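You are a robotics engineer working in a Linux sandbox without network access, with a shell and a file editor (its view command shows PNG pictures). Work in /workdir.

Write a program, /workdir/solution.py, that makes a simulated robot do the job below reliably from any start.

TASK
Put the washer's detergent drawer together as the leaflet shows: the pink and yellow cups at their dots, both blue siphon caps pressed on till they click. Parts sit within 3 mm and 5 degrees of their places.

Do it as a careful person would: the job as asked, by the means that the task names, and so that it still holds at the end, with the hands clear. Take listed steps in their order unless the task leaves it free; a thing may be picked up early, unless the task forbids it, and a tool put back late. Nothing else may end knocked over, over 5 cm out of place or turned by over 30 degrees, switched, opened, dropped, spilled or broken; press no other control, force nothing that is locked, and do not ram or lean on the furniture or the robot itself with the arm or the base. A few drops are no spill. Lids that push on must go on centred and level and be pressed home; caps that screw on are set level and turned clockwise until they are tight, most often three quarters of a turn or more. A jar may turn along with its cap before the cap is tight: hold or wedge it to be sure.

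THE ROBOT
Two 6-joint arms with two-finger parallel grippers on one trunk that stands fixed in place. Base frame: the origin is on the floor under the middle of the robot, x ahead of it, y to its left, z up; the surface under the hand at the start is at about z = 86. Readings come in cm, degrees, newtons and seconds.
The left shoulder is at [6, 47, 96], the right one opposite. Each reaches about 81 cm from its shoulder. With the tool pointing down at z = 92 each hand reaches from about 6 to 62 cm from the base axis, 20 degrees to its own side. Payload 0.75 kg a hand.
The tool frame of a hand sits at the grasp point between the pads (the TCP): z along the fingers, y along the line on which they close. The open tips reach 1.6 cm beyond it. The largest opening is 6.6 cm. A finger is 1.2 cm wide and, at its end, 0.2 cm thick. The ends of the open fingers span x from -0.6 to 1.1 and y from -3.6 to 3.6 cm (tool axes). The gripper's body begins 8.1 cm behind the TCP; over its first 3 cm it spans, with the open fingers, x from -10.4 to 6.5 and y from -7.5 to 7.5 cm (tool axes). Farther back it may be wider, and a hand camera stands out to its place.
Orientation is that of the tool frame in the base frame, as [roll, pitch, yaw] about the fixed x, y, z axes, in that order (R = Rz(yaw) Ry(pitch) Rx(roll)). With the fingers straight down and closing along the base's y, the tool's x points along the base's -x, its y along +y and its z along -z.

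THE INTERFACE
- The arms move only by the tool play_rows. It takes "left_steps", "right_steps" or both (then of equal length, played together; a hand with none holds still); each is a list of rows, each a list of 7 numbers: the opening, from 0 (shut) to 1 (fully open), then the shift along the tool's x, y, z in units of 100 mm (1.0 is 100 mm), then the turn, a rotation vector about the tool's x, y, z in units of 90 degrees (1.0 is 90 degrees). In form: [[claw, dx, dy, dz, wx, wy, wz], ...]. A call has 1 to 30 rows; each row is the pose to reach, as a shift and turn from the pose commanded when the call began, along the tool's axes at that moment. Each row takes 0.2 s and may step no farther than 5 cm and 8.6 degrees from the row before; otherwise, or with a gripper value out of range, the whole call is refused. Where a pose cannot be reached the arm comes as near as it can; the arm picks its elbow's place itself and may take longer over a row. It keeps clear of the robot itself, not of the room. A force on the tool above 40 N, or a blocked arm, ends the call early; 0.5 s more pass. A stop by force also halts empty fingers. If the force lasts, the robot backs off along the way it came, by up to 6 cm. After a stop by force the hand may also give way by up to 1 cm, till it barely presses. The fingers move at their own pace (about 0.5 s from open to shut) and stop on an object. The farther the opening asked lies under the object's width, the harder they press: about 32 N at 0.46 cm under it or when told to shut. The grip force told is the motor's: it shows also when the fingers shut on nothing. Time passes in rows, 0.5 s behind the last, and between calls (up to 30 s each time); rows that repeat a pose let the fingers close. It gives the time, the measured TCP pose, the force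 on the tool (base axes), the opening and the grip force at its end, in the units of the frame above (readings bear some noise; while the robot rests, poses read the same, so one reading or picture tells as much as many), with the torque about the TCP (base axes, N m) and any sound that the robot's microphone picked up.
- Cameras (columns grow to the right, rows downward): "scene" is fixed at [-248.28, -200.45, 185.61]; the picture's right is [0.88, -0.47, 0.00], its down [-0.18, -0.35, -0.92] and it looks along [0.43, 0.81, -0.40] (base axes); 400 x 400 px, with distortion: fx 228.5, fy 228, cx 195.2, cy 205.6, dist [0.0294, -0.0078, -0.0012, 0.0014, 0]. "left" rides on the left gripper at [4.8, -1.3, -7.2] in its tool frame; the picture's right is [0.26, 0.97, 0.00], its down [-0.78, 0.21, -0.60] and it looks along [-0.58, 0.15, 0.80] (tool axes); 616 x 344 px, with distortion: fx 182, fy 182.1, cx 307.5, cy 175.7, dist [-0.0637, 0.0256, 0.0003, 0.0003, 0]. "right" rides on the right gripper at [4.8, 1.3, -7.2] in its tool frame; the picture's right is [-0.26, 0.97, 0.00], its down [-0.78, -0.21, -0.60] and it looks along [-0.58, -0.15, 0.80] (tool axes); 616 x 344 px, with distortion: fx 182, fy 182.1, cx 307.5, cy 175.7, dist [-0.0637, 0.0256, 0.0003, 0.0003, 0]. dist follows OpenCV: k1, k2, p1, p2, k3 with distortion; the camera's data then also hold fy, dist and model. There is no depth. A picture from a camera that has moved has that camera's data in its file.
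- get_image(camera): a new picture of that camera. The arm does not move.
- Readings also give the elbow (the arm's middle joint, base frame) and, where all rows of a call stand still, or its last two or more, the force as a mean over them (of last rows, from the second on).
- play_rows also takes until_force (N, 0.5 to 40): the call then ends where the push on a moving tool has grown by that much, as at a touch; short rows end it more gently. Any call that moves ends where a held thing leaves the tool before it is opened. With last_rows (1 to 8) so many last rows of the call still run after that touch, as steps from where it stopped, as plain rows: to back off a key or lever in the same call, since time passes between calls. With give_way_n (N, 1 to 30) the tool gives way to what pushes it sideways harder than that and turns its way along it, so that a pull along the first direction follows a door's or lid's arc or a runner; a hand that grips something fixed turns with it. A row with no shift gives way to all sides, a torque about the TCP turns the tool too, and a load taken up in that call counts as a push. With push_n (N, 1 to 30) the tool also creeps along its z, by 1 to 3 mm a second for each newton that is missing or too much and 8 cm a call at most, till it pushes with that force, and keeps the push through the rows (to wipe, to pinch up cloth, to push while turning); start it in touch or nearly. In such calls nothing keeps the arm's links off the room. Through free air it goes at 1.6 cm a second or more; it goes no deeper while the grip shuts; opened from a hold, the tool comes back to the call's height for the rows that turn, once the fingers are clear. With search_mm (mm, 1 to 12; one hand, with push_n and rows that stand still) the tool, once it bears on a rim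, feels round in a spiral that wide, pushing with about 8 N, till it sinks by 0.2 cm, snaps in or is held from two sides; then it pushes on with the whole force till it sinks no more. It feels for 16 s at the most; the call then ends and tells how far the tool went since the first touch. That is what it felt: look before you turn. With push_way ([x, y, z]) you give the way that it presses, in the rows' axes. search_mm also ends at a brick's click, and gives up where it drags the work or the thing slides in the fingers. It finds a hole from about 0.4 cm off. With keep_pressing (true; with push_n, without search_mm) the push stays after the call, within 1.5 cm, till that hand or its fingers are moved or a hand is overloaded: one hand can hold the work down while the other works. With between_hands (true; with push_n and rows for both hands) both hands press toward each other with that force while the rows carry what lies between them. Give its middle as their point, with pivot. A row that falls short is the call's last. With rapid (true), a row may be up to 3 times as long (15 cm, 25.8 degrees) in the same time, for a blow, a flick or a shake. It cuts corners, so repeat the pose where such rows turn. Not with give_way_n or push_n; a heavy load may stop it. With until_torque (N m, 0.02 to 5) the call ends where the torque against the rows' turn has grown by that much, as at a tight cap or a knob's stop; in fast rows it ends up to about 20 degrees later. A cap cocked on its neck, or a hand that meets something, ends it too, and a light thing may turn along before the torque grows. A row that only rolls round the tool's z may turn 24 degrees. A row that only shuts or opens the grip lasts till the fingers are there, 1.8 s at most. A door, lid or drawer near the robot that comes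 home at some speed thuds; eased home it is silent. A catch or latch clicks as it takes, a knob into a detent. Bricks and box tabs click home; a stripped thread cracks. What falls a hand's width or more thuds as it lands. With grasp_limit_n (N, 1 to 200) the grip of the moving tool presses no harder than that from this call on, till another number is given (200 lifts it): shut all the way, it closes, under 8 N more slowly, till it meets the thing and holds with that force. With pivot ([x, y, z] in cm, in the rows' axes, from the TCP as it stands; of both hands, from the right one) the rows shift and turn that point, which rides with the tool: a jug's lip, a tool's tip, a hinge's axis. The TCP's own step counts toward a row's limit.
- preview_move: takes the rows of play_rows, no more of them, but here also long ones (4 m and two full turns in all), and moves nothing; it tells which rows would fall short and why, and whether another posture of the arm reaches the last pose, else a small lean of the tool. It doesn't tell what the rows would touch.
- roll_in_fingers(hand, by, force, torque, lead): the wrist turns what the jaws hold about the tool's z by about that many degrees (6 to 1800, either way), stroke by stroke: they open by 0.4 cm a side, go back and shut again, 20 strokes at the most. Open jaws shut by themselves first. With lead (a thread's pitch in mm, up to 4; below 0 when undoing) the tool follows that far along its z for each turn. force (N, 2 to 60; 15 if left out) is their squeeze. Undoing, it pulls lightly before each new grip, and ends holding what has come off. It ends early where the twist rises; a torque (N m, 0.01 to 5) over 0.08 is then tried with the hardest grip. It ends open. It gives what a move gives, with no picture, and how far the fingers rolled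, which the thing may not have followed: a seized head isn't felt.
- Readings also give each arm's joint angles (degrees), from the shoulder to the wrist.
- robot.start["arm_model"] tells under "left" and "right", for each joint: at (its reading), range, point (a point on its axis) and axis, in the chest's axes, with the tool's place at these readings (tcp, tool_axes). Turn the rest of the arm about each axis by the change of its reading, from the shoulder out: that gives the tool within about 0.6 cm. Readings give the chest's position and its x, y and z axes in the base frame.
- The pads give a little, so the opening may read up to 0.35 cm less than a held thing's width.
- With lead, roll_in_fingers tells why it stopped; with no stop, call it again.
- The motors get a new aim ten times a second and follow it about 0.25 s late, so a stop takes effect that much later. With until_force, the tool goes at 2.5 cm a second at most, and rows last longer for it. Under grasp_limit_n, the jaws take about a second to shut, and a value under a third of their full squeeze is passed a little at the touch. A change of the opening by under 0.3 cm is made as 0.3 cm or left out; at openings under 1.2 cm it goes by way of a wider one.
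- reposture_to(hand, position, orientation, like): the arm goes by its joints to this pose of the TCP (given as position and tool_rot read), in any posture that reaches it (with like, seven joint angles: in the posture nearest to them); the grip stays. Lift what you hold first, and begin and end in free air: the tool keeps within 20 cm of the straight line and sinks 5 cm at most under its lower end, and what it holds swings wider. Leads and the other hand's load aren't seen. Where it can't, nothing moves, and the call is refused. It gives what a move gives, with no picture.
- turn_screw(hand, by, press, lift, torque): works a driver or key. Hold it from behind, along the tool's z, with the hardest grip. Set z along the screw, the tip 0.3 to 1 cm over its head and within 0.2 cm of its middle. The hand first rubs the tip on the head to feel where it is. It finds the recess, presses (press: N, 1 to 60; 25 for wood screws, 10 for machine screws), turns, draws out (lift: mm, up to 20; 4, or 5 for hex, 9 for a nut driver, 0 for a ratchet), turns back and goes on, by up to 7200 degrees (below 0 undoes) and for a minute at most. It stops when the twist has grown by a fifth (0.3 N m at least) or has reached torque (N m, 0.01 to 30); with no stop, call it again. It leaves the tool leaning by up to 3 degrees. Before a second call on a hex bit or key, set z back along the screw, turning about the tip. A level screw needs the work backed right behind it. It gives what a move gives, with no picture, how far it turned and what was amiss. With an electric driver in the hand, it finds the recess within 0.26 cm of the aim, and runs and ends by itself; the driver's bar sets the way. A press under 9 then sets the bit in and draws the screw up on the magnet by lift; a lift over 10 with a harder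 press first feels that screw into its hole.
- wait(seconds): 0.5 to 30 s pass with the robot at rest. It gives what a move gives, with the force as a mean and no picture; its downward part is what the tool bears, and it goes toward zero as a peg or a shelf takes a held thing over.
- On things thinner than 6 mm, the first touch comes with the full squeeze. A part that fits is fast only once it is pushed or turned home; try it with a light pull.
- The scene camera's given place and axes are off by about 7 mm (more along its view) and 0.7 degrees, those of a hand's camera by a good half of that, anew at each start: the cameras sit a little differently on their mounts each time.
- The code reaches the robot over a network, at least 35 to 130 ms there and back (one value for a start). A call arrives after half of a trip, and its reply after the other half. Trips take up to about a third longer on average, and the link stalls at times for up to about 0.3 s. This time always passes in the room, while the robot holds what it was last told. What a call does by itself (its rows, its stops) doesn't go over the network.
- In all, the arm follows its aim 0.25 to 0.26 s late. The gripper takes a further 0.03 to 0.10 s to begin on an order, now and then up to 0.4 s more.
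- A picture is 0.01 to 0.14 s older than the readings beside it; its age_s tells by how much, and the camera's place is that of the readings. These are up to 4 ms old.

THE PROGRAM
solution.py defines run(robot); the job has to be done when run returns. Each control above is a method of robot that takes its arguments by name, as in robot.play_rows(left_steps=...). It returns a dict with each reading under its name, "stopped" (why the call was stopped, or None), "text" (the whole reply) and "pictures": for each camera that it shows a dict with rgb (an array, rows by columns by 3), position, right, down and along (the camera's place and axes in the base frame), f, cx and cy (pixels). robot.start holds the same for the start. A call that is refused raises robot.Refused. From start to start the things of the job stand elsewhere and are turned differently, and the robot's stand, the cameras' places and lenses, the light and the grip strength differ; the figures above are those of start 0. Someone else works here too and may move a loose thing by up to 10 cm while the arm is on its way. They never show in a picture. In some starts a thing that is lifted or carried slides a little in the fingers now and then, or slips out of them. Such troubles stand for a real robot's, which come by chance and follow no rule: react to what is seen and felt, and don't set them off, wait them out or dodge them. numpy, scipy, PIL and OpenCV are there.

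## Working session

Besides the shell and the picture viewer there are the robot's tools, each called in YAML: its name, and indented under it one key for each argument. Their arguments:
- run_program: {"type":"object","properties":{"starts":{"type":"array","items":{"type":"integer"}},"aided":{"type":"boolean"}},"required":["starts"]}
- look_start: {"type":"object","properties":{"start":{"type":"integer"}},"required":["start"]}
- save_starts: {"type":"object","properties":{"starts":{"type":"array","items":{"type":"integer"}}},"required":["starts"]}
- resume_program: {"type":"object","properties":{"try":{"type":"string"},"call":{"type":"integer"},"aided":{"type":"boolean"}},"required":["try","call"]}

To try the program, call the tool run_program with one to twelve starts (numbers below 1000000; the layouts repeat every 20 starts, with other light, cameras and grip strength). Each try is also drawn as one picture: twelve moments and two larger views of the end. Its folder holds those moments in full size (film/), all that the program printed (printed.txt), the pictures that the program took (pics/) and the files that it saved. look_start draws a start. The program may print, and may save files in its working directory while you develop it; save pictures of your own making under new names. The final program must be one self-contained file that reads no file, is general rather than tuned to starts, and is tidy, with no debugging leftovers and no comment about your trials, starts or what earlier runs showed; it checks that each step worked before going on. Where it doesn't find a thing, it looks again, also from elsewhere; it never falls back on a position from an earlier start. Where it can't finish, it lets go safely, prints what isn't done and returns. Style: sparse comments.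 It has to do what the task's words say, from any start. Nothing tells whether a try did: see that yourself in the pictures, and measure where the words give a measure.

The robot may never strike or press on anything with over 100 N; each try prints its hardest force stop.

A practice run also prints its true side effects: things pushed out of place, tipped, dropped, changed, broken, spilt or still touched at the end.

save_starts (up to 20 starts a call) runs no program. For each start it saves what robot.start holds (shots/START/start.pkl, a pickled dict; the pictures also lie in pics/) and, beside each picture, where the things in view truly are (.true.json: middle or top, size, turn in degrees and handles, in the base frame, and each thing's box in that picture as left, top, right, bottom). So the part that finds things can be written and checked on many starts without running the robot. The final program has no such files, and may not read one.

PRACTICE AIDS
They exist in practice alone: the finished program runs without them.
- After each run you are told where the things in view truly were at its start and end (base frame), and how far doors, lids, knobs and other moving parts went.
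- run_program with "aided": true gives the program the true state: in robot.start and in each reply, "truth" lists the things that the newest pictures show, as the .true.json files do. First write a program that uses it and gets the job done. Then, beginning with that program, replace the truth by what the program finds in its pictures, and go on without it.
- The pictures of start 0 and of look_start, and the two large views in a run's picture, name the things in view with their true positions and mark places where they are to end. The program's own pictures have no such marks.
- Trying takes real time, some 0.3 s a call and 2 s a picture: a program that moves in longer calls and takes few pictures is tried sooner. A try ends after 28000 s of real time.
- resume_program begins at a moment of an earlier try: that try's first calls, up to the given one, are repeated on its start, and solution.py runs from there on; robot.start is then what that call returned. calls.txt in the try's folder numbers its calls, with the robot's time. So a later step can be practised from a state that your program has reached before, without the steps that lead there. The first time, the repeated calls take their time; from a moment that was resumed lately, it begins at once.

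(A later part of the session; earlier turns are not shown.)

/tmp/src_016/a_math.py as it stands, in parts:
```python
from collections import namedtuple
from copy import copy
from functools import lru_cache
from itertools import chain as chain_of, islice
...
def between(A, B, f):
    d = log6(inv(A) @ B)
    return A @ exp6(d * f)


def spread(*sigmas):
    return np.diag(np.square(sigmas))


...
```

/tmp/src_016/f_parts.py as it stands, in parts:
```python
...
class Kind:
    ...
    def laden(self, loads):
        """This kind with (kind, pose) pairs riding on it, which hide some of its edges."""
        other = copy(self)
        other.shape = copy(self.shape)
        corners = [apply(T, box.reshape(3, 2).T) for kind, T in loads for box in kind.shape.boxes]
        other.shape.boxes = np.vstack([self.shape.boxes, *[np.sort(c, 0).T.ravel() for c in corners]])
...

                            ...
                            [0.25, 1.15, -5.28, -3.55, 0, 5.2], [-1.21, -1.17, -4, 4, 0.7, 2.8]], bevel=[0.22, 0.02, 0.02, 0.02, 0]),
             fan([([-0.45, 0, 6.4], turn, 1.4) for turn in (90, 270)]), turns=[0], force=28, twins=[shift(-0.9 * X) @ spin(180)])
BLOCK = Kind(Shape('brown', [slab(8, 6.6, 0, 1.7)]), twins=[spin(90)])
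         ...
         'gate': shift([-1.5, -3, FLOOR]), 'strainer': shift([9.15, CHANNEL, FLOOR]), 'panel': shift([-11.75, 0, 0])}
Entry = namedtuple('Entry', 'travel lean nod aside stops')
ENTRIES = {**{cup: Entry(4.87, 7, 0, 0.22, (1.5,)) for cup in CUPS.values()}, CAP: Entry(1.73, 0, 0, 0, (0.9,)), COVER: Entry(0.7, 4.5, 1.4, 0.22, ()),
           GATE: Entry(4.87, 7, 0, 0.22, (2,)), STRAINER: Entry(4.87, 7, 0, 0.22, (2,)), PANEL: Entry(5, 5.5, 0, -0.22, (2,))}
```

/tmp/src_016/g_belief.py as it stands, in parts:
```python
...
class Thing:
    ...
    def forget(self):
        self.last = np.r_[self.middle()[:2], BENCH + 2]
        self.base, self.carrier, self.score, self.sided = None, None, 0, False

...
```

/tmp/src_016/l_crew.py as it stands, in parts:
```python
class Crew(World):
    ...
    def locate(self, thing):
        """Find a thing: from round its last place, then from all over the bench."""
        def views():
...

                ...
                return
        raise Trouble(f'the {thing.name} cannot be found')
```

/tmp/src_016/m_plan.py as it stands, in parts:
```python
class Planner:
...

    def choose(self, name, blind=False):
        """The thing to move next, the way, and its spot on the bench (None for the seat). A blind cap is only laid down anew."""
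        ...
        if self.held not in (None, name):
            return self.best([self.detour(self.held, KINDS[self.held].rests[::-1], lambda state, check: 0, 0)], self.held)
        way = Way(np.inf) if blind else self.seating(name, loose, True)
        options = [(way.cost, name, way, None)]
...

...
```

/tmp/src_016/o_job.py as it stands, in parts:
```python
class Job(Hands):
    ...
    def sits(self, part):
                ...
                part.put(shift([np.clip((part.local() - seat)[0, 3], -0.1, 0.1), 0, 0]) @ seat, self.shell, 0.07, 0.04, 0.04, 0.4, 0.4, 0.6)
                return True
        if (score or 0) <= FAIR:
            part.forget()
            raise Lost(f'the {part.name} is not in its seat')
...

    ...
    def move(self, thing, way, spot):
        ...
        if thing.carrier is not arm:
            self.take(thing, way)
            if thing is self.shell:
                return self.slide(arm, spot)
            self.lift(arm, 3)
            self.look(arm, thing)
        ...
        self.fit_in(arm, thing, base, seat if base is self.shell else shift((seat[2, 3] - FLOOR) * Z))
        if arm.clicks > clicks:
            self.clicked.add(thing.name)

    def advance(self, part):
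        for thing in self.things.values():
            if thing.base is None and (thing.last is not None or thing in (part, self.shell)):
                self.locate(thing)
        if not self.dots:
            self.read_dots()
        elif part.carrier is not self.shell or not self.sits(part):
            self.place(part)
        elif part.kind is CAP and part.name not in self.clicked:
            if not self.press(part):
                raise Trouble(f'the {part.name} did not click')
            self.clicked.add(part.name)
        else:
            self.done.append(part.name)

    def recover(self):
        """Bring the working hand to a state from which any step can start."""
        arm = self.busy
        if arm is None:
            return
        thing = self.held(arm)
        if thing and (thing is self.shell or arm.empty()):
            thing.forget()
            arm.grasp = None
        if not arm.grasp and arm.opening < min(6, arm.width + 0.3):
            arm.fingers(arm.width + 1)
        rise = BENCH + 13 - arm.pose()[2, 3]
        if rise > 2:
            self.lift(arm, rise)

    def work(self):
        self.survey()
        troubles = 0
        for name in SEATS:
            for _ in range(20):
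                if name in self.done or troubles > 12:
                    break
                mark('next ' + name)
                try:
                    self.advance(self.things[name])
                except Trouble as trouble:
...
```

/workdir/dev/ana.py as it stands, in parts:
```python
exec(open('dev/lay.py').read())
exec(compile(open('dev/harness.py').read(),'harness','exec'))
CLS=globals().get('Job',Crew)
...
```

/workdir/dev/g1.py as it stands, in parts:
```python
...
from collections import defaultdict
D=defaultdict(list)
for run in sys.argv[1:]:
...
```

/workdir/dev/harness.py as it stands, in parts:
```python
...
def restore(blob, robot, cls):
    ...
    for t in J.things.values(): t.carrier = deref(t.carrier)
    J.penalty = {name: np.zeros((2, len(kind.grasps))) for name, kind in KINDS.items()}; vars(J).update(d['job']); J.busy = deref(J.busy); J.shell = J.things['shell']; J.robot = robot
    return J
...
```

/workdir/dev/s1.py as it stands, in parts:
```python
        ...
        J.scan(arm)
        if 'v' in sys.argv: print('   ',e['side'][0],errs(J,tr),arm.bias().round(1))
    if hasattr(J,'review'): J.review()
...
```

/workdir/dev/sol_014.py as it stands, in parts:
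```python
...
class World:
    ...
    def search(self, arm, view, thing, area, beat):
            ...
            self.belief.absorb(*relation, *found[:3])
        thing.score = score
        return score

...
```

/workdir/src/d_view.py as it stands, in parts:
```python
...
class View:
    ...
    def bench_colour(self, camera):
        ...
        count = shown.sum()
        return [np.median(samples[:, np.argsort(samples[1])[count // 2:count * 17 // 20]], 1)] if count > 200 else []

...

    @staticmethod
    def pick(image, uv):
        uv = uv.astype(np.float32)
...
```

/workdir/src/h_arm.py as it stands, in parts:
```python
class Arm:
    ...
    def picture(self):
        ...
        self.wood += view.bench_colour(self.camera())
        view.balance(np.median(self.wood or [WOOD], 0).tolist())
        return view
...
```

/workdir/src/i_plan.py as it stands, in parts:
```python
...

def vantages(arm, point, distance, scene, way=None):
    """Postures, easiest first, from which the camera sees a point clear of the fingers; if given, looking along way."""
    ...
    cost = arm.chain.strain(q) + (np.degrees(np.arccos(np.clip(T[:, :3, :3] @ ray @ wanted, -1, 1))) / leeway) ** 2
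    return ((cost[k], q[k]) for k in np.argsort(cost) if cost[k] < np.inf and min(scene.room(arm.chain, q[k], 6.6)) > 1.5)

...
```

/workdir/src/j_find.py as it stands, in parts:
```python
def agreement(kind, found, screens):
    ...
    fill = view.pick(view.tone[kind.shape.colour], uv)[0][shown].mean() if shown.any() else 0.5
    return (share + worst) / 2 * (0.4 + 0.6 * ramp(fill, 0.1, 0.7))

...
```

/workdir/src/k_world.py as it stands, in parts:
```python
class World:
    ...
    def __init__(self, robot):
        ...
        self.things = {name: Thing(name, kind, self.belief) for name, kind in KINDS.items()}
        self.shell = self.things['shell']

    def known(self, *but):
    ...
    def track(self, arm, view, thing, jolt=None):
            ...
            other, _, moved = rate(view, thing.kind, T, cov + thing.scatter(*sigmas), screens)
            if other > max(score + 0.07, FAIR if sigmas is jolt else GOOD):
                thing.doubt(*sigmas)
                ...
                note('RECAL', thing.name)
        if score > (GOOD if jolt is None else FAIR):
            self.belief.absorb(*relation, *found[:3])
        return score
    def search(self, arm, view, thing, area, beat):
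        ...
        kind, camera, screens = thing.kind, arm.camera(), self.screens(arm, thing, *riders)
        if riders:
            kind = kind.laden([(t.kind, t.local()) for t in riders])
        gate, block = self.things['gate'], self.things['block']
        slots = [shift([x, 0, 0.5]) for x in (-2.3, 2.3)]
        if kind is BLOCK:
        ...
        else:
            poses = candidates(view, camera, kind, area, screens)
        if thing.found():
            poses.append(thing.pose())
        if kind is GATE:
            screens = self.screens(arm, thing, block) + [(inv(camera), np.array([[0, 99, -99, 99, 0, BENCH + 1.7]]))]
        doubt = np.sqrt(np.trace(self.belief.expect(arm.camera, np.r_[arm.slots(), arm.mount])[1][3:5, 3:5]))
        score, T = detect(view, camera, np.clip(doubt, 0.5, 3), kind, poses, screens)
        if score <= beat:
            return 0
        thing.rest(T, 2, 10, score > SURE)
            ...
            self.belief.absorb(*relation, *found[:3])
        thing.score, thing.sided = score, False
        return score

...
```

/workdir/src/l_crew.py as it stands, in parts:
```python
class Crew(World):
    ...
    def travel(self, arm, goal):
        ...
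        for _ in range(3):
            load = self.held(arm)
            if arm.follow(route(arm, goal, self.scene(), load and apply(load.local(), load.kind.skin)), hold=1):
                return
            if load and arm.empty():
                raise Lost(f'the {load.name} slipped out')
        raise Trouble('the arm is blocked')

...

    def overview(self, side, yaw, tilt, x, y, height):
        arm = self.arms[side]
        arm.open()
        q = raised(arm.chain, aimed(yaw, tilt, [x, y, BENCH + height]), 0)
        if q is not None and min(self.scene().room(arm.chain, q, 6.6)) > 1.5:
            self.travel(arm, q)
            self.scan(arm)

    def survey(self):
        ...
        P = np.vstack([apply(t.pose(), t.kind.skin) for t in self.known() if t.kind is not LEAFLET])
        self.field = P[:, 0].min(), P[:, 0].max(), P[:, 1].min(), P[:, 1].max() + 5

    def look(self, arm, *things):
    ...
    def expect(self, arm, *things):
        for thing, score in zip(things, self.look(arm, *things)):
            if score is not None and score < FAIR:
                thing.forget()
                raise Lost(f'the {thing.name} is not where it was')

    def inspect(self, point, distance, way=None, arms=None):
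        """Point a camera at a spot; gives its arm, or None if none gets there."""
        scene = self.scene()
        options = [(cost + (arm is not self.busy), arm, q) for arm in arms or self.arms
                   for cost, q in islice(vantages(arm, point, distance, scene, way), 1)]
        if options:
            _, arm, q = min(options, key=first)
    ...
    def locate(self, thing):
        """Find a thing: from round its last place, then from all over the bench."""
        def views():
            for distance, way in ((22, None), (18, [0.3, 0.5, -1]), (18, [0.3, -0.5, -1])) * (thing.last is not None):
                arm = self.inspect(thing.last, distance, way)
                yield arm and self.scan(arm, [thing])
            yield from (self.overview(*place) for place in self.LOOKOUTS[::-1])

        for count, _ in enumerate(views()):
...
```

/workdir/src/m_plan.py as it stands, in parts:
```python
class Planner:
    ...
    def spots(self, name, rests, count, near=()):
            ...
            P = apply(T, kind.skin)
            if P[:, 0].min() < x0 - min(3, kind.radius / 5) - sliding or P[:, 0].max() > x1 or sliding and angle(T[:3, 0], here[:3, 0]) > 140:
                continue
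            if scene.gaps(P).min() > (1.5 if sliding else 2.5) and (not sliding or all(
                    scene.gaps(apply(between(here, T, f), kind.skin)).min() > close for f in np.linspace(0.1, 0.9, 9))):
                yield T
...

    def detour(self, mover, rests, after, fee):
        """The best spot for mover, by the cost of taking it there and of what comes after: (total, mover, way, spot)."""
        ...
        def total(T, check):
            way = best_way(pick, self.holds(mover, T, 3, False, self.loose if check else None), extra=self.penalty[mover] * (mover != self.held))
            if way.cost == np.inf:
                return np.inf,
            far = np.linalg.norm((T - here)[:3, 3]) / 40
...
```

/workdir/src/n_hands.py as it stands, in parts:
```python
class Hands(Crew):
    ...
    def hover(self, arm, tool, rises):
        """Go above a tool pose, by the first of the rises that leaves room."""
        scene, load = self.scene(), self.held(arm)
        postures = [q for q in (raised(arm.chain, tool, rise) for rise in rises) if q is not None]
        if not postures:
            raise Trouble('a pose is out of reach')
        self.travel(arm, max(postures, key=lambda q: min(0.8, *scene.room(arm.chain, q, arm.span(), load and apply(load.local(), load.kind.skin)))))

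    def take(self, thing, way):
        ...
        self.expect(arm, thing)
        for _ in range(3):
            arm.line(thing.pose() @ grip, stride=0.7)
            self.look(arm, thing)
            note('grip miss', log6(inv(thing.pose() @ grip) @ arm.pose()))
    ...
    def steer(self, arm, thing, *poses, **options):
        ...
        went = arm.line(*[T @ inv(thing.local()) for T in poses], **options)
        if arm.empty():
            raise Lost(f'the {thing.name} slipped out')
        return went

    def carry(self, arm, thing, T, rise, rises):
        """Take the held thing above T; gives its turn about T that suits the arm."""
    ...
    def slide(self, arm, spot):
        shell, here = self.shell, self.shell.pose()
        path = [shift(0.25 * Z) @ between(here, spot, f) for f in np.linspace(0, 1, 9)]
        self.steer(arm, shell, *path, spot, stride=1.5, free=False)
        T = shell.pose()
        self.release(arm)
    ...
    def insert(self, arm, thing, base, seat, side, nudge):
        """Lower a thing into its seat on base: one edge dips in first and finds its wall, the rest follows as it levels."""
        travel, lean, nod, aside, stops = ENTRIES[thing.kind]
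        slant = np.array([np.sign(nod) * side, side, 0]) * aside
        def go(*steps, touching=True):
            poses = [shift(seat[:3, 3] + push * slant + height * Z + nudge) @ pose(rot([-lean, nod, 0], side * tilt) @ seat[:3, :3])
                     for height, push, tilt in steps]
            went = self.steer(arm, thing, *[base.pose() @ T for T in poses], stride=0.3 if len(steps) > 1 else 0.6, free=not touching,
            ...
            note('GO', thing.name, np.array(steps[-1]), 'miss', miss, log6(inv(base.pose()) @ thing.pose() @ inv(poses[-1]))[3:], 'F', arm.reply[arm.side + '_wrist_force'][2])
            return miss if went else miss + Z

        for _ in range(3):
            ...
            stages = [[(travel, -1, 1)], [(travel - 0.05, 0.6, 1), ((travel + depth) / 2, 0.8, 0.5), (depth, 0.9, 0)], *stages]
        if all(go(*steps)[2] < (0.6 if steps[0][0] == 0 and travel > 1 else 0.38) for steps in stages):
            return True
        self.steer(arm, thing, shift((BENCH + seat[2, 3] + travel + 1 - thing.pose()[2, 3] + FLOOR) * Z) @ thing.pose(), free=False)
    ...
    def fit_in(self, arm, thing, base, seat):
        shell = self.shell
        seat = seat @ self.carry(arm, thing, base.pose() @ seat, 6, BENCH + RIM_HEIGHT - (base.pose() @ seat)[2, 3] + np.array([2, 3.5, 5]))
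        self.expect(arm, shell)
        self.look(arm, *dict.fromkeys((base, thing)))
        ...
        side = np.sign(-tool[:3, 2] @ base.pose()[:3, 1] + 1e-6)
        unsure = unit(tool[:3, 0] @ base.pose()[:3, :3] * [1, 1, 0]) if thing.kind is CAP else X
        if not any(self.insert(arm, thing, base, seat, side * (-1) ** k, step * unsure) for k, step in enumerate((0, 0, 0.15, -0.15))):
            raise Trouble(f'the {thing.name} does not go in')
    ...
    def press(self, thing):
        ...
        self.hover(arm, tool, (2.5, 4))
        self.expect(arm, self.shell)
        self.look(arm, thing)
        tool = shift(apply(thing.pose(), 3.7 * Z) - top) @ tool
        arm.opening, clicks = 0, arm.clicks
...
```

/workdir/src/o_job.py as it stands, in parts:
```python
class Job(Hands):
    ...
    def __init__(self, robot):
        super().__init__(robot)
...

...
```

```bash
cd /workdir; export OMP_NUM_THREADS=1; sed -i "s/^D=defaultdict(list)$/D=defaultdict(list); REC=Fake(); REC.n=0/" dev/g1.py; sed -i "s/arm.bias().round(1))$/np.round(arm.wood[-1:],2))/" dev/s1.py; python3 dev/s1.py '015_start1,016_start12' v | sed 's/\b0\././g' | cut -c1-190; python3 dev/g1.py 016_start{4,7,8,9,12} 015_start1 | sed 's/\b0\././g' | paste - - 
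```

```text
    r  pin - yel .59/1.1 cap1 .93/.5 cap2 .92/.5 gat .58/.9 blo .68/1.1 str .63/1.0 lea .44/8.9 she .54/1.6 pan .74/1.2 cov .55/23.6 [[.11 .25]]
    r  pin - yel .59/1.1 cap1 .93/.6 cap2 .92/.6 gat .58/1.0 blo .68/1.1 str .63/1.0 lea .60/2.5 she .54/1.6 pan .74/1.3 cov .63/2.0 [[.05 .11]]
    r  pin .40/1.1 yel .59/.7 cap1 .93/.3 cap2 .92/.3 gat .58/.6 blo .68/.7 str .63/.6 lea .60/1.5 she .54/1.0 pan .74/.8 cov .63/1.1 [[.11 .24]]
    l  pin .60/.2 yel .59/.4 cap1 .93/.6 cap2 .92/.6 gat .58/.6 blo .68/.8 str .63/.7 lea .60/1.3 she .54/.5 pan .74/.7 cov .63/.9 [[.07 .25]]
    l  pin .60/.4 yel .59/.6 cap1 .93/.7 cap2 .92/.7 gat .58/.7 blo .68/.8 str .63/.7 lea .60/1.2 she .54/.6 pan .74/.7 cov .63/.8 [[.07 .24]]
    l  pin .60/.4 yel .59/.6 cap1 .93/.7 cap2 .92/.7 gat .58/.7 blo .68/.8 str .63/.7 lea .60/1.2 she .54/.6 pan .74/.7 cov .63/.8 [[.06 .23]]
015_start1  pin .60/.4 yel .59/.6 cap1 .93/.7 cap2 .92/.7 gat .58/.7 blo .68/.8 str .63/.7 lea .60/1.2 she .54/.6 pan .74/.7 cov .63/.8 t10 
    r  pin .59/8.9 yel .58/4.5 cap1 .86/3.9 cap2 .80/3.4 gat .40/3.0 blo .74/3.4 str .59/3.1 lea - she - pan .58/3.1 cov .74/3.5 [[.06 .23]]
    r  pin .59/7.4 yel .58/3.2 cap1 .86/2.7 cap2 .80/2.2 gat .62/1.8 blo .74/2.2 str .59/1.9 lea .82/1.6 she .50/1.8 pan .58/2.0 cov .74/2.2 [[.06 .22]]
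    r  pin .59/6.4 yel .58/1.6 cap1 .86/1.2 cap2 .80/.9 gat .62/.9 blo .74/1.1 str .59/.9 lea .82/1.6 she .54/1.5 pan .58/.7 cov .74/.7 [[.07 .24]]
    l  pin .59/7.1 yel .58/1.8 cap1 .80/1.3 cap2 .84/.9 gat .62/.8 blo .74/.9 str .59/.8 lea .45/1.7 she .54/1.8 pan .58/.7 cov .74/.7 [[.13 .32]]
    l  pin .59/5.8 yel .58/1.5 cap1 .80/1.3 cap2 .84/1.2 gat .62/1.1 blo .74/1.3 str .59/1.2 lea .45/1.9 she .54/1.3 pan .58/1.1 cov .74/1.0 [[.13 .32]]
    l  pin .59/5.5 yel .58/1.2 cap1 .80/1.0 cap2 .84/1.0 gat .62/.9 blo .74/1.1 str .45/1.0 lea .45/1.5 she .54/1.0 pan .58/.9 cov .74/.8 [[.13 .32]]
016_start12  pin .59/5.5 yel .58/1.2 cap1 .80/1.0 cap2 .84/1.0 gat .62/.9 blo .74/1.1 str .45/1.0 lea .45/1.5 she .54/1.0 pan .58/.9 cov .74/.8 t14 
start7 285 strainer True .24 .75 dist 15	start7 295 strainer True .24 .75 dist 15
start7 305 strainer True .26 .75 dist 15	start8 212 shell True .21 .52 dist 16
start8 215 shell True .16 .86 dist 23	start8 217 shell True .15 .79 dist 20
start8 224 shell True .16 .43 dist 23	start8 228 panel False .14 .55 dist 16
start8 312 leaflet False .1 .68 dist 47	start8 312 panel True .13 .56 dist 18
start8 314 panel True .09 .74 dist 14	start8 321 shell True .19 .41 dist 20
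start8 321 panel False .18 .57 dist 33	start8 323 shell True .16 .33 dist 17
start8 333 shell True .2 .2 dist 20	('blo', False) 29 [.29 .44 .66] neg [.13 .6  .79]
('cap', False) 18 [.56 .66 .77] neg [.01 .77 .81]	('cap', True) 94 [.6  .66 .81] neg [.   .02 .91]
('cov', False) 7 [.59 .6  .74] neg [.17 .59 .8 ]	('cov', True) 15 [.44 .45 .65] neg [.05 .12 .47]
('gat', False) 15 [.38 .38 .52] neg [.01 .54 .6 ]	('gat', True) 12 [.54 .55 .64] neg [.01 .02 .03]
('lea', False) 10 [.1  .15 .54] neg [.15 .44 .5 ]	('pan', False) 31 [.14 .2  .46] neg [.14 .52 .63]
('pan', True) 20 [.09 .13 .55] neg [.06 .33 .51]	('pin', False) 1 [.44 .44 .44] neg [.01 .01 .01]
('pin', True) 14 [.31 .34 .62] neg [.01 .05 .06]	('she', False) 18 [.39 .4  .46] neg [.17 .36 .49]
('she', True) 153 [.15 .36 .56] neg [.12 .35 .66]	('str', False) 16 [.33 .35 .52] neg [.11 .27 .32]
('str', True) 18 [.24 .24 .48] neg [.04 .13 .14]	('yel', False) 6 [.46 .46 .53] neg [.05 .55 .56]
('yel', True) 12 [.62 .63 .68] neg [.03 .08 .08]	
```

```bash
cd /workdir; export OMP_NUM_THREADS=1; cat > dev/t4.py <<'E'
exec(open('dev/ana.py').read())
ims=[]
for a in sys.argv[1:]:
    run,ns=a.split(':'); L=load(run); wood={'left':[],'right':[]}
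    for e in pics(L):
        if e['n']>max(map(int,ns.split(','))): break
        J,A=before(e); A.wood=wood[e['side']]; v=A.picture()
        if str(e['n']) in ns.split(','):
            tint=v.warm+0.4*v.red; w=np.median(A.wood,0); print(e['n'],w.round(2),np.round(A.wood[-1],2))
            ims+= [big(v,.85), cv2.resize(cv2.applyColorMap(np.clip((tint+.1)/.5*255,0,255).astype(np.uint8),cv2.COLORMAP_JET),None,fx=.85,fy=.85), cv2.resize(np.dstack([(v.tone['pale']*255).astype(np.uint8)]*3),None,fx=.85,fy=.85)]
sheet(ims,3)
E
python3 dev/t4.py 016_start8:215,312 016_start7:285
```

```text
215 [-0.01  0.04] [-0.    0.06]
312 [-0.01  0.04] [0.03 0.16]
285 [0.04 0.15] [-0.02  0.11]
```

View /workdir/dev/v.png

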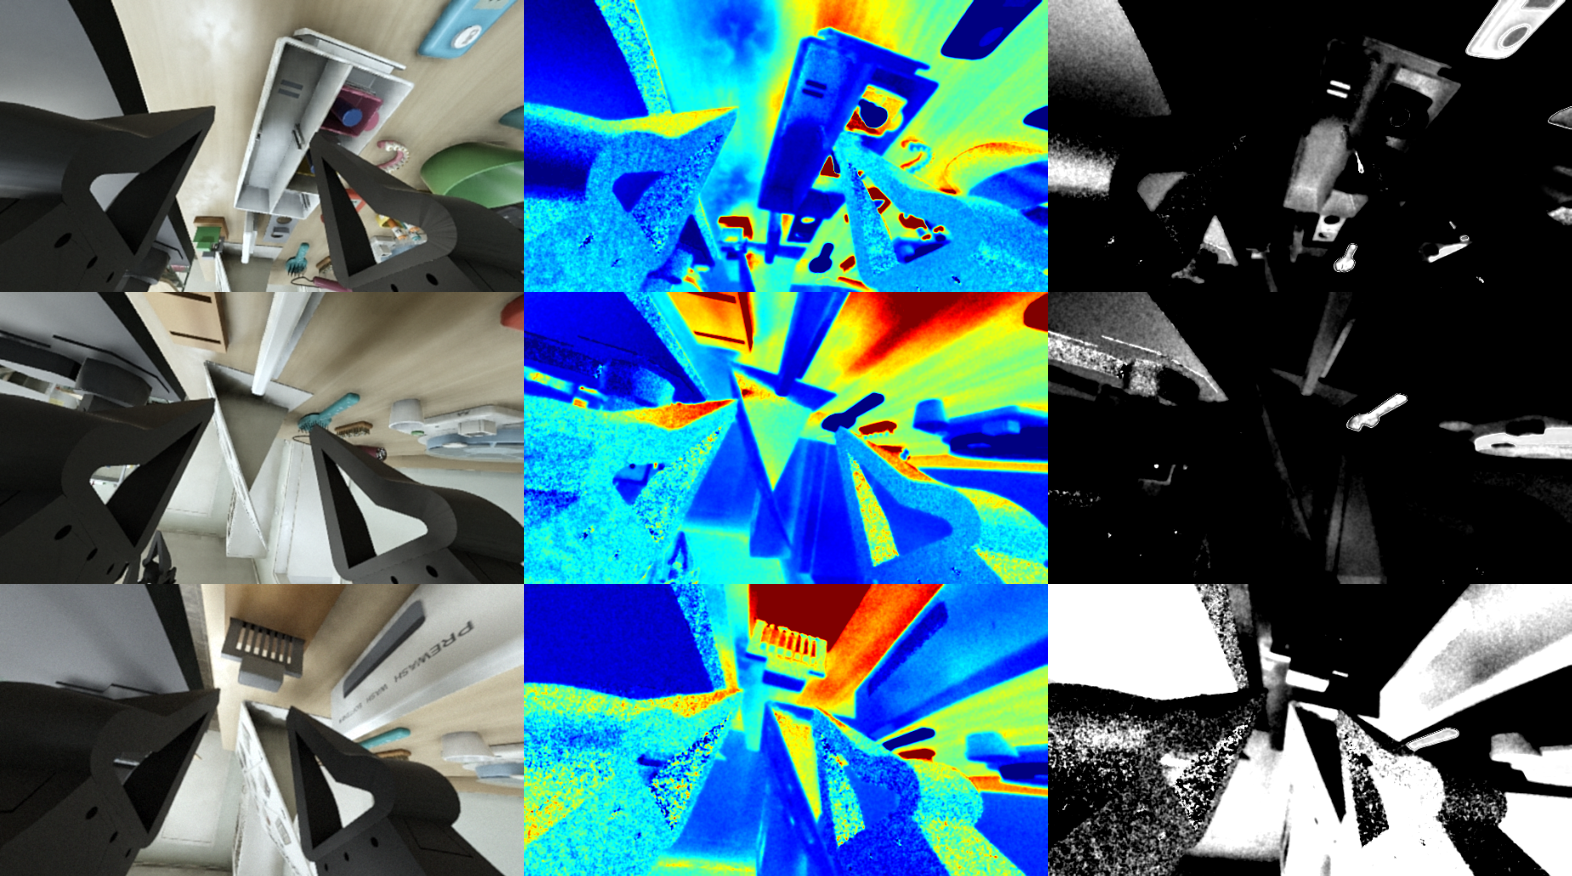

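```bash
cd /workdir; export OMP_NUM_THREADS=1; cat > /tmp/e2.py <<'E'
exec(open('dev/edit.py').read())
sub('src/d_view.py',"if count > 200 else []","if count > 200 and camera[2, 3] > BENCH + 26 else []")
sub('src/h_arm.py',"np.median(self.wood or [WOOD], 0).tolist()","np.percentile(self.wood or [WOOD], 70, axis=0).tolist()")
sub('src/j_find.py',"    return (share + worst) / 2 * (0.4 + 0.6 * ramp(fill, 0.1, 0.7))","    floor = 0.65 if kind is STRAINER else 0.4  # the strainer's slots show what is behind it\n    return (share + worst) / 2 * (floor + (1 - floor) * ramp(fill, 0.1, 0.7))")
sub('src/f_parts.py',"fan([([-0.45, 0, 6.4], turn, 1.4) for turn in (90, 270)])","fan([([-0.45, 0, 6.5], turn, 1.4) for turn in (90, 270)], range(-20, 41, 5))",
"        other.shape = copy(self.shape)\n","        other.shape, other.twins = copy(self.shape), ()\n",
'"""This kind with (kind, pose) pairs riding on it, which hide some of its edges."""','"""This kind, known which way round it is, with (kind, pose) pairs riding on it that hide some of its edges."""',
"'travel lean nod aside stops')","'travel lean nod aside stops shy rails', defaults=(0, False))",
"GATE: Entry(4.87, 7, 0, 0.22, (2,)), STRAINER: Entry(4.87, 7, 0, 0.22, (2,)), PANEL: Entry(5, 5.5, 0, -0.22, (2,))}",
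"**{kind: Entry(4.87, 7, 0, 0.22, (2,), 0, True) for kind in (GATE, STRAINER)}, PANEL: Entry(5, 5.5, 0, -0.22, (2,), -0.08, True)}")
sub('src/g_belief.py',"self.last = np.r_[self.middle()[:2], BENCH + 2]","self.last = self.kind.settled(self.pose())")
sub('src/k_world.py',"        self.shell = self.things['shell']\n","        self.shell, self.dots = self.things['shell'], None\n",
"if other > max(score + 0.07, FAIR if sigmas is jolt else GOOD):","if other > max(score + 0.07, 1.35 * score * (thing.carrier is arm), FAIR if sigmas is jolt else GOOD):",
"""        if score > (GOOD if jolt is None else FAIR):
""","""        if thing.kind.twins and not thing.carrier and not thing.sided:
            other, _, moved = rate(view, thing.kind, T @ thing.kind.twins[0], spread(0.4, 0.4, 0.2, 1, 1, 4) + np.trace(cov[:3, :3]) * np.eye(6), screens)
            if other > max(score + 0.08, SURE):
                thing.rest(arm.camera() @ moved[0], 1, 4)
                score, found = other, moved
                note('TWIN', thing.name)
        if score > (GOOD if jolt is None else FAIR):
""",
"""        if riders:
            kind = kind.laden([(t.kind, t.local()) for t in riders])
""","",
"""        else:
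            poses = candidates(view, camera, kind, area, screens)
        if thing.found():
            poses.append(thing.pose())
""","""        if kind not in (BLOCK, STRAINER) or thing.last is not None:
            poses += candidates(view, camera, kind, area, screens)
        poses += [T for T in (thing.last, thing.pose() if thing.found() else None) if T is not None]
        if thing.sided:
            poses = [T if T[:3, 0] @ poses[-1][:3, 0] > 0 else T @ thing.kind.twins[0] for T in poses]
""",
"""        gate, block = self.things['gate'], self.things['block']
""","""        thing.sided = thing is self.shell and bool(self.dots)
        if thing.sided:
            kind = kind.laden([(t.kind, t.local()) for t in riders])
        poses, gate, block = [], self.things['gate'], self.things['block']
""",
"        thing.score, thing.sided = score, False\n","        thing.score = score\n",
"        if score <= beat:\n","        if score <= max(beat, 0.55 * (kind is CAP)):\n")
sub('src/l_crew.py',"""        self.field = P[:, 0].min(), P[:, 0].max(), P[:, 1].min(), P[:, 1].max() + 5
""","""        self.field = self.front_edge(P[:, 0].min()), P[:, 0].max(), P[:, 1].min(), P[:, 1].max() + 5
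        note('FIELD', np.array(self.field), P[:, 0].min())

    def front_edge(self, nearest):
        \"\"\"Where the bench ends: at a step in brightness a little in front of the nearest thing.\"\"\"
        G = np.mgrid[nearest - 5:nearest + 2:0.25, -20:40:2, BENCH:BENCH + 1][..., 0].transpose(1, 2, 0)
        uv = self.view.project(apply(inv(self.busy.camera()), G))
        light, shown = np.log(self.view.pick(self.view.smooth.mean(2), uv) + 5), self.view.open_at(uv)
        rise = np.percentile((light[4:] - light[:-4]) * (shown[4:] & shown[:-4]), 65, axis=1)
        return G[np.flatnonzero(rise > 0.7 * rise.max()).max() + 1, 0, 0] if rise.max() > 0.15 else nearest
""",
"            self.scan(arm)\n","            self.view = self.scan(arm, wanted)\n",
"def overview(self, side, yaw, tilt, x, y, height):\n        arm = self.arms[side]\n","def overview(self, side, yaw, tilt, x, y, height, wanted=None):\n        arm = self.arms[side]\n",
"""        options = [(cost + (arm is not self.busy), arm, q) for arm in arms or self.arms
                   for cost, q in islice(vantages(arm, point, distance, scene, way), 1)]
""","""        options = [(cost + (arm is not self.busy) + 4 * bool(arm.grasp), arm, q) for arm in self.arms
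                   for cost, q in islice(vantages(arm, point, distance, scene, way, self.load(arm)), 1)]
""","def inspect(self, point, distance, way=None, arms=None):","def inspect(self, point, distance, way=None):",
"""    @staticmethod
    def home(arm):""","""    def load(self, arm):
        thing = self.held(arm)
        return thing and apply(thing.local(), thing.kind.skin)

    @staticmethod
    def home(arm):""",
"""            load = self.held(arm)
            if arm.follow(route(arm, goal, self.scene(), load and apply(load.local(), load.kind.skin)), hold=1):
                return
            if load and arm.empty():
                raise Lost(f'the {load.name} slipped out')
""","""            if arm.follow(route(arm, goal, self.scene(), self.load(arm)), hold=1):
                return
            if self.held(arm) and arm.empty():
                raise Lost(f'the {self.held(arm).name} slipped out')
""",
"min(self.scene().room(arm.chain, q, 6.6)) > 1.5:","min(self.scene().room(arm.chain, q, 6.6, self.load(arm))) > 1.5:",
"""                arm = self.inspect(thing.last, distance, way)
                yield arm and self.scan(arm, [thing])
            yield from (self.overview(*place) for place in self.LOOKOUTS[::-1])
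""","""                arm = self.inspect(apply(thing.last, thing.kind.middle), distance, way)
                yield arm and self.scan(arm, wanted)
            yield from (self.overview(*place, wanted) for place in self.LOOKOUTS[::-1])
""",
"""        def views():
""","""        wanted = [self.things['block']] * (thing.kind is STRAINER) + [thing]

        def views():
""")
sub('src/i_plan.py',"def vantages(arm, point, distance, scene, way=None):","def vantages(arm, point, distance, scene, way, load):",
"and min(scene.room(arm.chain, q[k], 6.6)) > 1.5)","and min(scene.room(arm.chain, q[k], 6.6, load)) > 2)")
sub('src/m_plan.py',"P[:, 0].min() < x0 - min(3, kind.radius / 5) - sliding or","P[:, 0].min() < x0 + (3.5 if kind is CAP else -1.2 if kind.radius > 7 else 1) or",
"for f in np.linspace(0.1, 0.9, 9))","for f in np.linspace(0.05, 0.95, 14))",
"""            way = best_way(pick, self.holds(mover, T, 3, False, self.loose if check else None), extra=self.penalty[mover] * (mover != self.held))
            if way.cost == np.inf:
""","""            extra = self.penalty[mover] * (mover != self.held) + (self.gliding(T) if kind is SHELL else 0)
            way = best_way(pick, self.holds(mover, T, 3, False, self.loose if check else None), extra=extra)
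            if way.cost == np.inf or check and kind is SHELL and not self.glides(T, way):
""",
"""    def detour(self""","""    def gliding(self, T):
        \"\"\"By arm and grasp: infinity unless the joints can follow the shell's slide to T without a jump.\"\"\"
        tools = sweep(self.loose['shell'], T)[:, None] @ np.array([grasp.tool for grasp in SHELL.grasps])
        paths = [(arm.chain, arm.chain.solve(tools)) for arm in self.arms]
        return np.array([np.where((np.abs(np.diff(q, axis=0)) < 50).all((0, 2)), chain.strain(q).max(0) / 4, np.inf) for chain, q in paths])

    def glides(self, T, way):
        scene, chain = self.scene(self.loose, 'shell'), way.arm.chain
        return all(min(scene.room(chain, q, 1)) > 0.3 for q in chain.solve(sweep(self.loose['shell'], T) @ way.grasp.tool)[1:])

    def detour(self""")
sub('src/a_math.py',"""    return A @ exp6(d * f)
""","""    return A @ exp6(d * f)


def sweep(A, B):
    return np.array([between(A, B, f) for f in np.linspace(0, 1, 9)])
""")
sub('src/n_hands.py',"""        scene, load = self.scene(), self.held(arm)
""","""        scene, load = self.scene(), self.load(arm)
""","arm.span(), load and apply(load.local(), load.kind.skin)))))","arm.span(), load))))",
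"""        shell, here = self.shell, self.shell.pose()
        path = [shift(0.25 * Z) @ between(here, spot, f) for f in np.linspace(0, 1, 9)]
        self.steer(arm, shell, *path, spot, stride=1.5, free=False)
""","""        shell = self.shell
        self.steer(arm, shell, *shift(0.25 * Z) @ sweep(shell.pose(), spot), spot, stride=1.5, free=False)
""",
"""        if arm.empty():
            raise Lost(f'the {thing.name} slipped out')
        return turn
""","""        if arm.empty():
            raise Lost(f'the {thing.name} slipped out')
        thing.doubt(0.06, 0.01, 0.08, 0.2, 1, 0.2)
        return turn
""",
"travel, lean, nod, aside, stops = ENTRIES[thing.kind]","travel, lean, nod, aside, stops, shy, rails = ENTRIES[thing.kind]",
"push * slant + height * Z + nudge) @ pose(rot([-lean, nod, 0], side * tilt) @ seat[:3, :3])\n                     for",
"push * slant + height * Z + (nudge + shy * X) * (height > travel - 1)) @\n                     pose(rot([-lean, nod, 0], side * tilt) @ seat[:3, :3]) for",
"            return miss if went else miss + Z\n","            return miss if went else miss + 9 * Z\n",
"""        for _ in range(3):
            if (np.abs(go((travel + 0.5 + 0.04 * lean, -1, 1), touching=False)) < [0.13, 0.13, 0.25]).all():
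""","""        def passed(steps):
            height = steps[-1][0]
            short = go(*steps)[2]
            if rails and 0.6 < short < travel - 1 and height == 0:
                short = go((-0.8, 0, 0))[2] - 0.8
            return short < (0.6 if height == 0 and travel > 1 else 0.38) or rails and height > 0 and height + short < travel - 1

        for _ in range(4):
            if (np.abs(go((travel + 0.55 + (0.08 if shy else 0.04) * lean, -1, 1), touching=False)) < [0.12, 0.14, 0.4]).all():
""",
"        if all(go(*steps)[2] < (0.6 if steps[0][0] == 0 and travel > 1 else 0.38) for steps in stages):\n","        if all(map(passed, stages)):\n",
"""        unsure = unit(""","""        lean, nod = ENTRIES[thing.kind][1:3]
        leant = [base.pose() @ shift(seat[:3, 3] + 6 * Z) @ pose(rot([-lean, nod, 0], s) @ seat[:3, :3]) @ inv(thing.local()) for s in (side, -side)]
        strain = arm.chain.strain(arm.chain.solve(np.array(leant)))
        sides = [s for s, cost in zip((side, -side), strain) if cost <= strain.min() + 2]
        unsure = unit(""",
"        if not any(self.insert(arm, thing, base, seat, side * (-1) ** k, step * unsure) for k, step in enumerate((0, 0, 0.15, -0.15))):",
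"        if not any(self.insert(arm, thing, base, seat, side, step * unsure) for side, step in zip(sides * 4, (0, 0, 0.15, -0.15))):")
sub('src/o_job.py',"self.seats, self.done, self.clicked, self.dots = dict(SEATS), [], set(), None","self.seats, self.done, self.clicked = dict(SEATS), [], set()",
"""        uv = self.view.project(apply(inv(arm.camera()) @ shell.pose(), spots[:, None] + [[0, 0, 0], X, -X, Y, -Y]))
        pink, yellow = [self.view.pick(self.view.tone[colour] * self.view.free, uv).mean(1) for colour in CUPS]
        note('DOTS', pink, yellow)
        vote = (pink - yellow) @ [1, -1]
        if abs(vote) < 0.3:
            shell.forget()
            raise Lost('the dots cannot be seen')
        self.dots = list(CUPS)[::int(np.sign(vote))]
""","""
        def vote(T):
            uv = self.view.project(apply(inv(arm.camera()) @ T, spots[:, None] + [[0, 0, 0], X, -X, Y, -Y]))
            pink, yellow = [self.view.pick(self.view.tone[colour] * self.view.free, uv).mean(1) for colour in CUPS]
            return (pink - yellow) @ [1, -1]

        twin = shell.pose() @ SHELL.twins[0]
        note('DOTS', float(vote(shell.pose())), float(vote(twin)))
        if abs(vote(twin)) > abs(vote(shell.pose())) + 0.3:
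            shell.rest(twin, 0.5, 2)
        if abs(vote(shell.pose())) < 0.3:
            shell.forget()
            raise Lost('the dots cannot be seen')
        self.dots, shell.sided = list(CUPS)[::int(np.sign(vote(shell.pose())))], True
""",
"""            self.expect(arm, self.shell)
            score, = self.look(arm, part)
""","""            seen, = self.expect(arm, self.shell)
            score, = self.look(arm, part)
""","            if (score or 0) > FAIR and np.abs(miss[:3])","            if (seen or again) and (score or 0) > FAIR and np.abs(miss[:3])")
sub('src/l_crew.py',"""        for thing, score in zip(things, self.look(arm, *things)):
""","""        scores = self.look(arm, *things)
        for thing, score in zip(things, scores):
""","""is not where it was')
""","""is not where it was')
        return scores
""")
E
python3 /tmp/e2.py; cat src/a_math.py | sed -n 1,77p | grep -n "def apply" -A3; cat dev/p4.py
```

```text
38:def apply(T, P):
39-    return np.asarray(P, float) @ T[:3, :3].T + T[:3, 3]
40-
41-
exec(open('dev/lay.py').read())
import multiprocessing as mp
FLIP=len(sys.argv)>2
SEAT={'pink':shift((DOTS[0],CHANNEL,FLOOR)),'yellow':shift((DOTS[1],CHANNEL,FLOOR)),'cap 1':shift((DOTS[0],CHANNEL,1.2)),'cap 2':shift((DOTS[1],CHANNEL,1.2)),'cover':shift((-2.65,CHANNEL,4.65)),'gate':shift((-1.55,-3,FLOOR)),'strainer':shift((9.15,CHANNEL,FLOOR)),'panel':shift((-11.75,0,0))}
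AR=tuple(ARMS); SEAT=SEATS
for a in AR: a.grasp=None
def one(s):
    Lo=layout(s); t0=time.time()
    if s==2: Lo['cover']=(COVER,at(56.6,-8.8,-89))
    loose={n.replace('cap','cap '):T for n,(k,T) in Lo.items()}
    for n in loose:
        if FLIP and n[:3]=='cap' and tipped(loose[n])>45: loose[n]=CAP.settled(loose[n]@shift(3.7*Z)@pose(rot(Y,180)))
    P=np.vstack([apply(T,k.skin) for n,(k,T) in Lo.items() if n!='leaflet']); field=(P[:,0].min(),P[:,0].max(),P[:,1].min(),P[:,1].max()+5)
    seated={}; out=f'{s:2d}'
    for n in SEAT:
        if n not in loose: continue
        out+=f' |{n[:2]}'
        for k in range(5):
            try: m,w,G=Planner(AR,loose,seated,{k:v for k,v in SEAT.items() if k not in seated},field,{k:0 for k in KINDS}).choose(n)
            except Trouble: out+=' FAIL'; break
            tl=angle(w.tools[1][:3,2],-Z)
            if G is None: out+=f' {w.arm.side[0]}{w.cost:.1f}/{tl:.0f}'; break
            out+=f' [{m[:2]} {w.arm.side[0]}{w.cost:.0f}'+(f' {G[0,3]:.0f},{G[1,3]:.0f},{heading(G):.0f}' if m=='shell' else f' {w.grasp.tilt}'+'e'*(w.grasp.width==3.7))+']'; loose[m]=KINDS[m].settled(G)
        del loose[n]; seated[n]=SEAT[n]
    return out+f' t{time.time()-t0:.0f}'
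if __name__=='__main__':
    with mp.Pool(2) as p:
        for o in p.imap(one,range(20) if len(sys.argv)<2 or sys.argv[1]=='all' else map(int,sys.argv[1].split(','))): print(o)
```

```bash
cd /workdir; export OMP_NUM_THREADS=1; cat > /tmp/e3.py <<'E'
exec(open('dev/edit.py').read())
sub('src/l_crew.py',"""                return
        raise Trouble(f'the {thing.name} cannot be found')
""","""                return True
        return False
""","from all over the bench.","from all over the bench. Tells whether it did.")
s=open('src/o_job.py').read()
a=s.index("    def advance(self, part):")
s=s[:a]+'''    def advance(self, part):
        """One step toward having a part in its seat."""
        shell = self.shell
        for thing in dict.fromkeys((shell, *self.things.values())):
            if thing.base is None and (thing.last is not None or thing in (part, shell)) and not self.locate(thing):
                if thing is part and part.name in self.released:
                    part.put(self.seats[part.name], shell, 0.1, 0.1, 0.1, 1, 1, 1)
                    self.doubts[part.name] = 'could not be seen in its seat'
                elif thing in (part, shell):
                    raise Trouble(f'the {thing.name} cannot be found')
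                thing.last = None
        if not self.dots:
            self.read_dots()
        elif part.carrier is not shell or part.name not in self.doubts and not self.sits(part):
            self.place(part)
        elif part.kind is CAP and part.name not in self.clicked and self.presses.count(part) < 3:
            if self.press(part):
                self.clicked.add(part.name)
            self.presses.append(part)
        else:
            if part.kind is CAP and part.name not in self.clicked:
                self.doubts[part.name] = 'was pressed, but not heard to click'
            self.done.append(part.name)

    def recover(self):
        """Bring the working hand to a state from which any step can start."""
        arm = self.busy
        if arm is None:
            return
        thing = self.held(arm)
        if thing and (thing is self.shell or arm.empty()):
            thing.forget()
            arm.grasp = None
        if not arm.grasp and arm.opening < min(6, arm.width + 0.3):
            arm.fingers(arm.width + 1)
        rise = BENCH + 13 - arm.pose()[2, 3]
        if rise > 2:
            with suppress(Trouble):
                self.lift(arm, rise)

    def install(self, part):
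        for attempt in range(24):
            if attempt % 8 == 7 and part.found() and not part.carrier:
                part.forget()
            mark('next ' + part.name)
            try:
                self.advance(part)
            except Trouble as trouble:
                note('TROUBLE', trouble)
                self.troubles.append(str(trouble))
                self.recover()
            if part.name in self.done or len(self.troubles) > 20:
                break
        return part.name in self.done

    def leave(self):
        """Put down whatever is still held, and take the hands away."""
        for arm in self.arms:
            for _ in range(3):
                with suppress(Trouble):
                    if self.held(arm):
                        thing = self.held(arm)
                        self.set_down(arm, thing, self.planner().aside(thing.name)[2])
        for _ in range(3):
            with suppress(Trouble):
                self.recover()
                self.park()

    def work(self):
        try:
            self.survey()
            all(self.install(self.things[name]) for name in SEATS)
        except Trouble as trouble:
            self.troubles.append(str(trouble))
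        self.leave()
        for name, doubt in self.doubts.items():
            print(f'The {name} {doubt}.')
        left = [name for name in SEATS if name not in self.done]
        if left:
            print('Not done:', ', '.join(left) + '.', *[f'Last trouble: {text}.' for text in self.troubles[-1:]])
        else:
            print('All parts are fitted.')
'''
open('src/o_job.py','w').write(s)
sub('src/o_job.py',"self.seats, self.done, self.clicked = dict(SEATS), [], set()","self.seats, self.done, self.released, self.clicked = dict(SEATS), [], set(), set()\n        self.presses, self.troubles, self.doubts = [], [], {}",
"""        if arm.clicks > clicks:
            self.clicked.add(thing.name)
""","""        self.released.add(thing.name)
        if arm.clicks > clicks:
            self.clicked.add(thing.name)
""",
"""            self.take(thing, way)
""","""            self.take(thing, way)
            self.released.discard(thing.name)
            self.clicked.discard(thing.name)
""")
sub('src/m_plan.py',"""            return self.best([self.detour(self.held, KINDS[self.held].rests[::-1], lambda state, check: 0, 0)], self.held)
""","""            return self.aside(self.held)
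""","""    def choose(self""","""    def aside(self, name):
        return self.best([self.detour(name, KINDS[name].rests[::-1], lambda state, check: 0, 0)], name)

    def choose(self""")
s=open('src/a_math.py').read(); print(s[:400])
sub('src/a_math.py',"from copy import copy\n","from contextlib import suppress\nfrom copy import copy\n")
sub('dev/harness.py',"vars(J).update(d['job'])","J.released, J.presses, J.troubles, J.doubts, J.dots = set(), [], [], {}, None; vars(J).update(d['job'])")
sub('src/o_job.py',"self.presses.count(part) <","self.presses.count(part.name) <","self.presses.append(part)","self.presses.append(part.name)")
E
python3 /tmp/e3.py; sed -i 's/field=(P\[:,0\].min(),/field=(P[:,0].min()-float(os.environ.get("EDGE",0)),/' dev/p4.py; dev/build.sh dev/harness.py dev/x3.py; (python3 dev/s1.py '01[56]*' > /tmp/s1_new.txt 2>&1 &  python3 dev/g1.py 016_start{4,7,8,9,12} 015_start1 > /tmp/g1.txt 2>&1; wait); sed 's/\b0\././g' /tmp/s1_new.txt| cut -c1-200; sed 's/\b0\././g' /tmp/g1.txt | paste - -
```

```text
from collections import namedtuple
from copy import copy
from functools import lru_cache
from itertools import chain as chain_of, islice

import numpy as np
import cv2
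from scipy.linalg import block_diag
from scipy.spatial.transform import Rotation

X, Y, Z = np.eye(3)
RNG = np.random.default_rng(0)


def unit(v):
    v = np.asarray(v, float)
    return v / (np.linalg.norm(v, axis=-1, keepdims=Tru
015_start0  pin .51/.7 yel .61/.6 cap1 .97/.3 cap2 .84/.1 gat .55/.3 blo .78/7.8 str .65/.4 lea .84/.8 she .53/.4 pan .45/.3 cov .74/.5 t11 
015_start1  pin .60/.4 yel .58/.6 cap1 .93/.7 cap2 .92/.7 gat .57/.7 blo .69/.8 str .63/.7 lea .83/1.1 she .54/.5 pan .74/.7 cov .77/.8 t11 
015_start2  pin .61/.3 yel .58/.3 cap1 .82/.3 cap2 .82/.3 gat .51/.3 blo .74/.2 str .54/.4 lea .81/.4 she .54/.4 pan .60/.4 cov .74/.1 t13 
015_start3  pin .56/2.4 yel .52/2.2 cap1 .86/1.7 cap2 .83/1.9 gat .58/1.7 blo .72/1.7 str .65/1.6 lea .84/1.7 she .55/2.3 pan .70/1.8 cov .78/1.9 t15 
015_start4  pin .60/1.4 yel .63/1.0 cap1 .81/.7 cap2 .70/.6 gat .62/.4 blo .66/.4 str .53/.4 lea .80/.7 she .52/1.1 pan .59/.5 cov .80/.5 t15 
015_start6  pin .54/.1 yel .55/.3 cap1 .87/.4 cap2 .83/.4 gat .53/.5 blo .67/.4 str .49/.5 lea .81/.3 she .50/.3 pan .59/.3 cov .67/.4 t11 
016_start10  pin .58/.5 yel .64/.5 cap1 .97/.4 cap2 .84/.4 gat .60/.4 blo .61/.5 str .61/.4 lea .61/.4 she .51/.4 pan .67/.5 cov .77/.4 t8 
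016_start11  pin .63/.7 yel .61/.7 cap1 .89/.8 cap2 .82/1.0 gat .51/.9 blo .69/.9 str .58/1.0 lea .83/1.2 she .52/.9 pan .63/1.0 cov .75/1.2 t9 
016_start12  pin .59/1.3 yel .58/1.1 cap1 .86/1.0 cap2 .80/.8 gat .62/.7 blo .74/.9 str .45/.7 lea .82/.8 she .50/.9 pan .59/.8 cov .74/.8 t13 
016_start2  pin .62/.5 yel .57/.5 cap1 .82/.3 cap2 .81/.3 gat .50/.3 blo .73/.2 str .57/.2 lea .77/.3 she .53/.6 pan .59/.3 cov .76/.2 t15 
016_start4  pin .60/1.1 yel .61/.7 cap1 .83/.6 cap2 .70/.4 gat .58/.3 blo .67/.4 str .56/.3 lea .80/.7 she .53/.4 pan .56/.3 cov .80/.4 t17 
016_start7  pin .60/.7 yel .56/.4 cap1 .82/.5 cap2 .83/.4 gat .50/.4 blo .57/.4 str .66/.5 lea .72/.4 she .50/.5 pan .61/.3 cov .68/.4 t25 
016_start8  pin .60/.8 yel .73/.8 cap1 .86/1.0 cap2 .83/1.0 gat .51/1.0 blo .54/1.1 str .52/1.1 lea .76/1.2 she .53/1.0 pan .69/.9 cov .77/1.2 t10 
016_start9  pin .73/1.3 yel .71/1.3 cap1 .86/1.3 cap2 .86/1.3 gat .58/1.3 blo .69/1.3 str .62/1.3 lea .89/1.3 she .60/1.4 pan .73/15.1 cov .72/1.3 t10 
start7 357 leaflet False .2 .57 dist 47	start8 228 panel False .14 .55 dist 16
start12 390 block False .2 .77 dist 21	('blo', False) 29 [.2  .26 .61] neg [.05 .35 .44]
('cap', False) 18 [.55 .66 .77] neg [.01 .65 .7 ]	('cap', True) 94 [.6  .66 .81] neg [.   .03 .8 ]
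('cov', False) 7 [.58 .59 .74] neg [.17 .43 .53]	('cov', True) 15 [.5  .51 .67] neg [.05 .13 .66]
('gat', False) 15 [.38 .42 .53] neg [.01 .49 .53]	('gat', True) 12 [.55 .57 .64] neg [.01 .01 .55]
('lea', False) 10 [.2  .32 .56] neg [.44 .58 .59]	('pan', False) 31 [.14 .26 .49] neg [.09 .53 .66]
('pan', True) 20 [.45 .45 .55] neg [.04 .46 .56]	('pin', False) 1 [.45 .45 .45] neg [. . .]
('pin', True) 14 [.49 .55 .62] neg [.01 .05 .05]	('she', False) 18 [.39 .4  .48] neg [.13 .45 .58]
('she', True) 153 [.39 .45 .57] neg [.15 .41 .87]	('str', False) 16 [.41 .43 .55] neg [.12 .27 .53]
('str', True) 18 [.36 .36 .55] neg [.1  .13 .16]	('yel', False) 6 [.45 .46 .52] neg [.06 .39 .56]
('yel', True) 12 [.63 .63 .68] neg [.04 .11 .7 ]	
```

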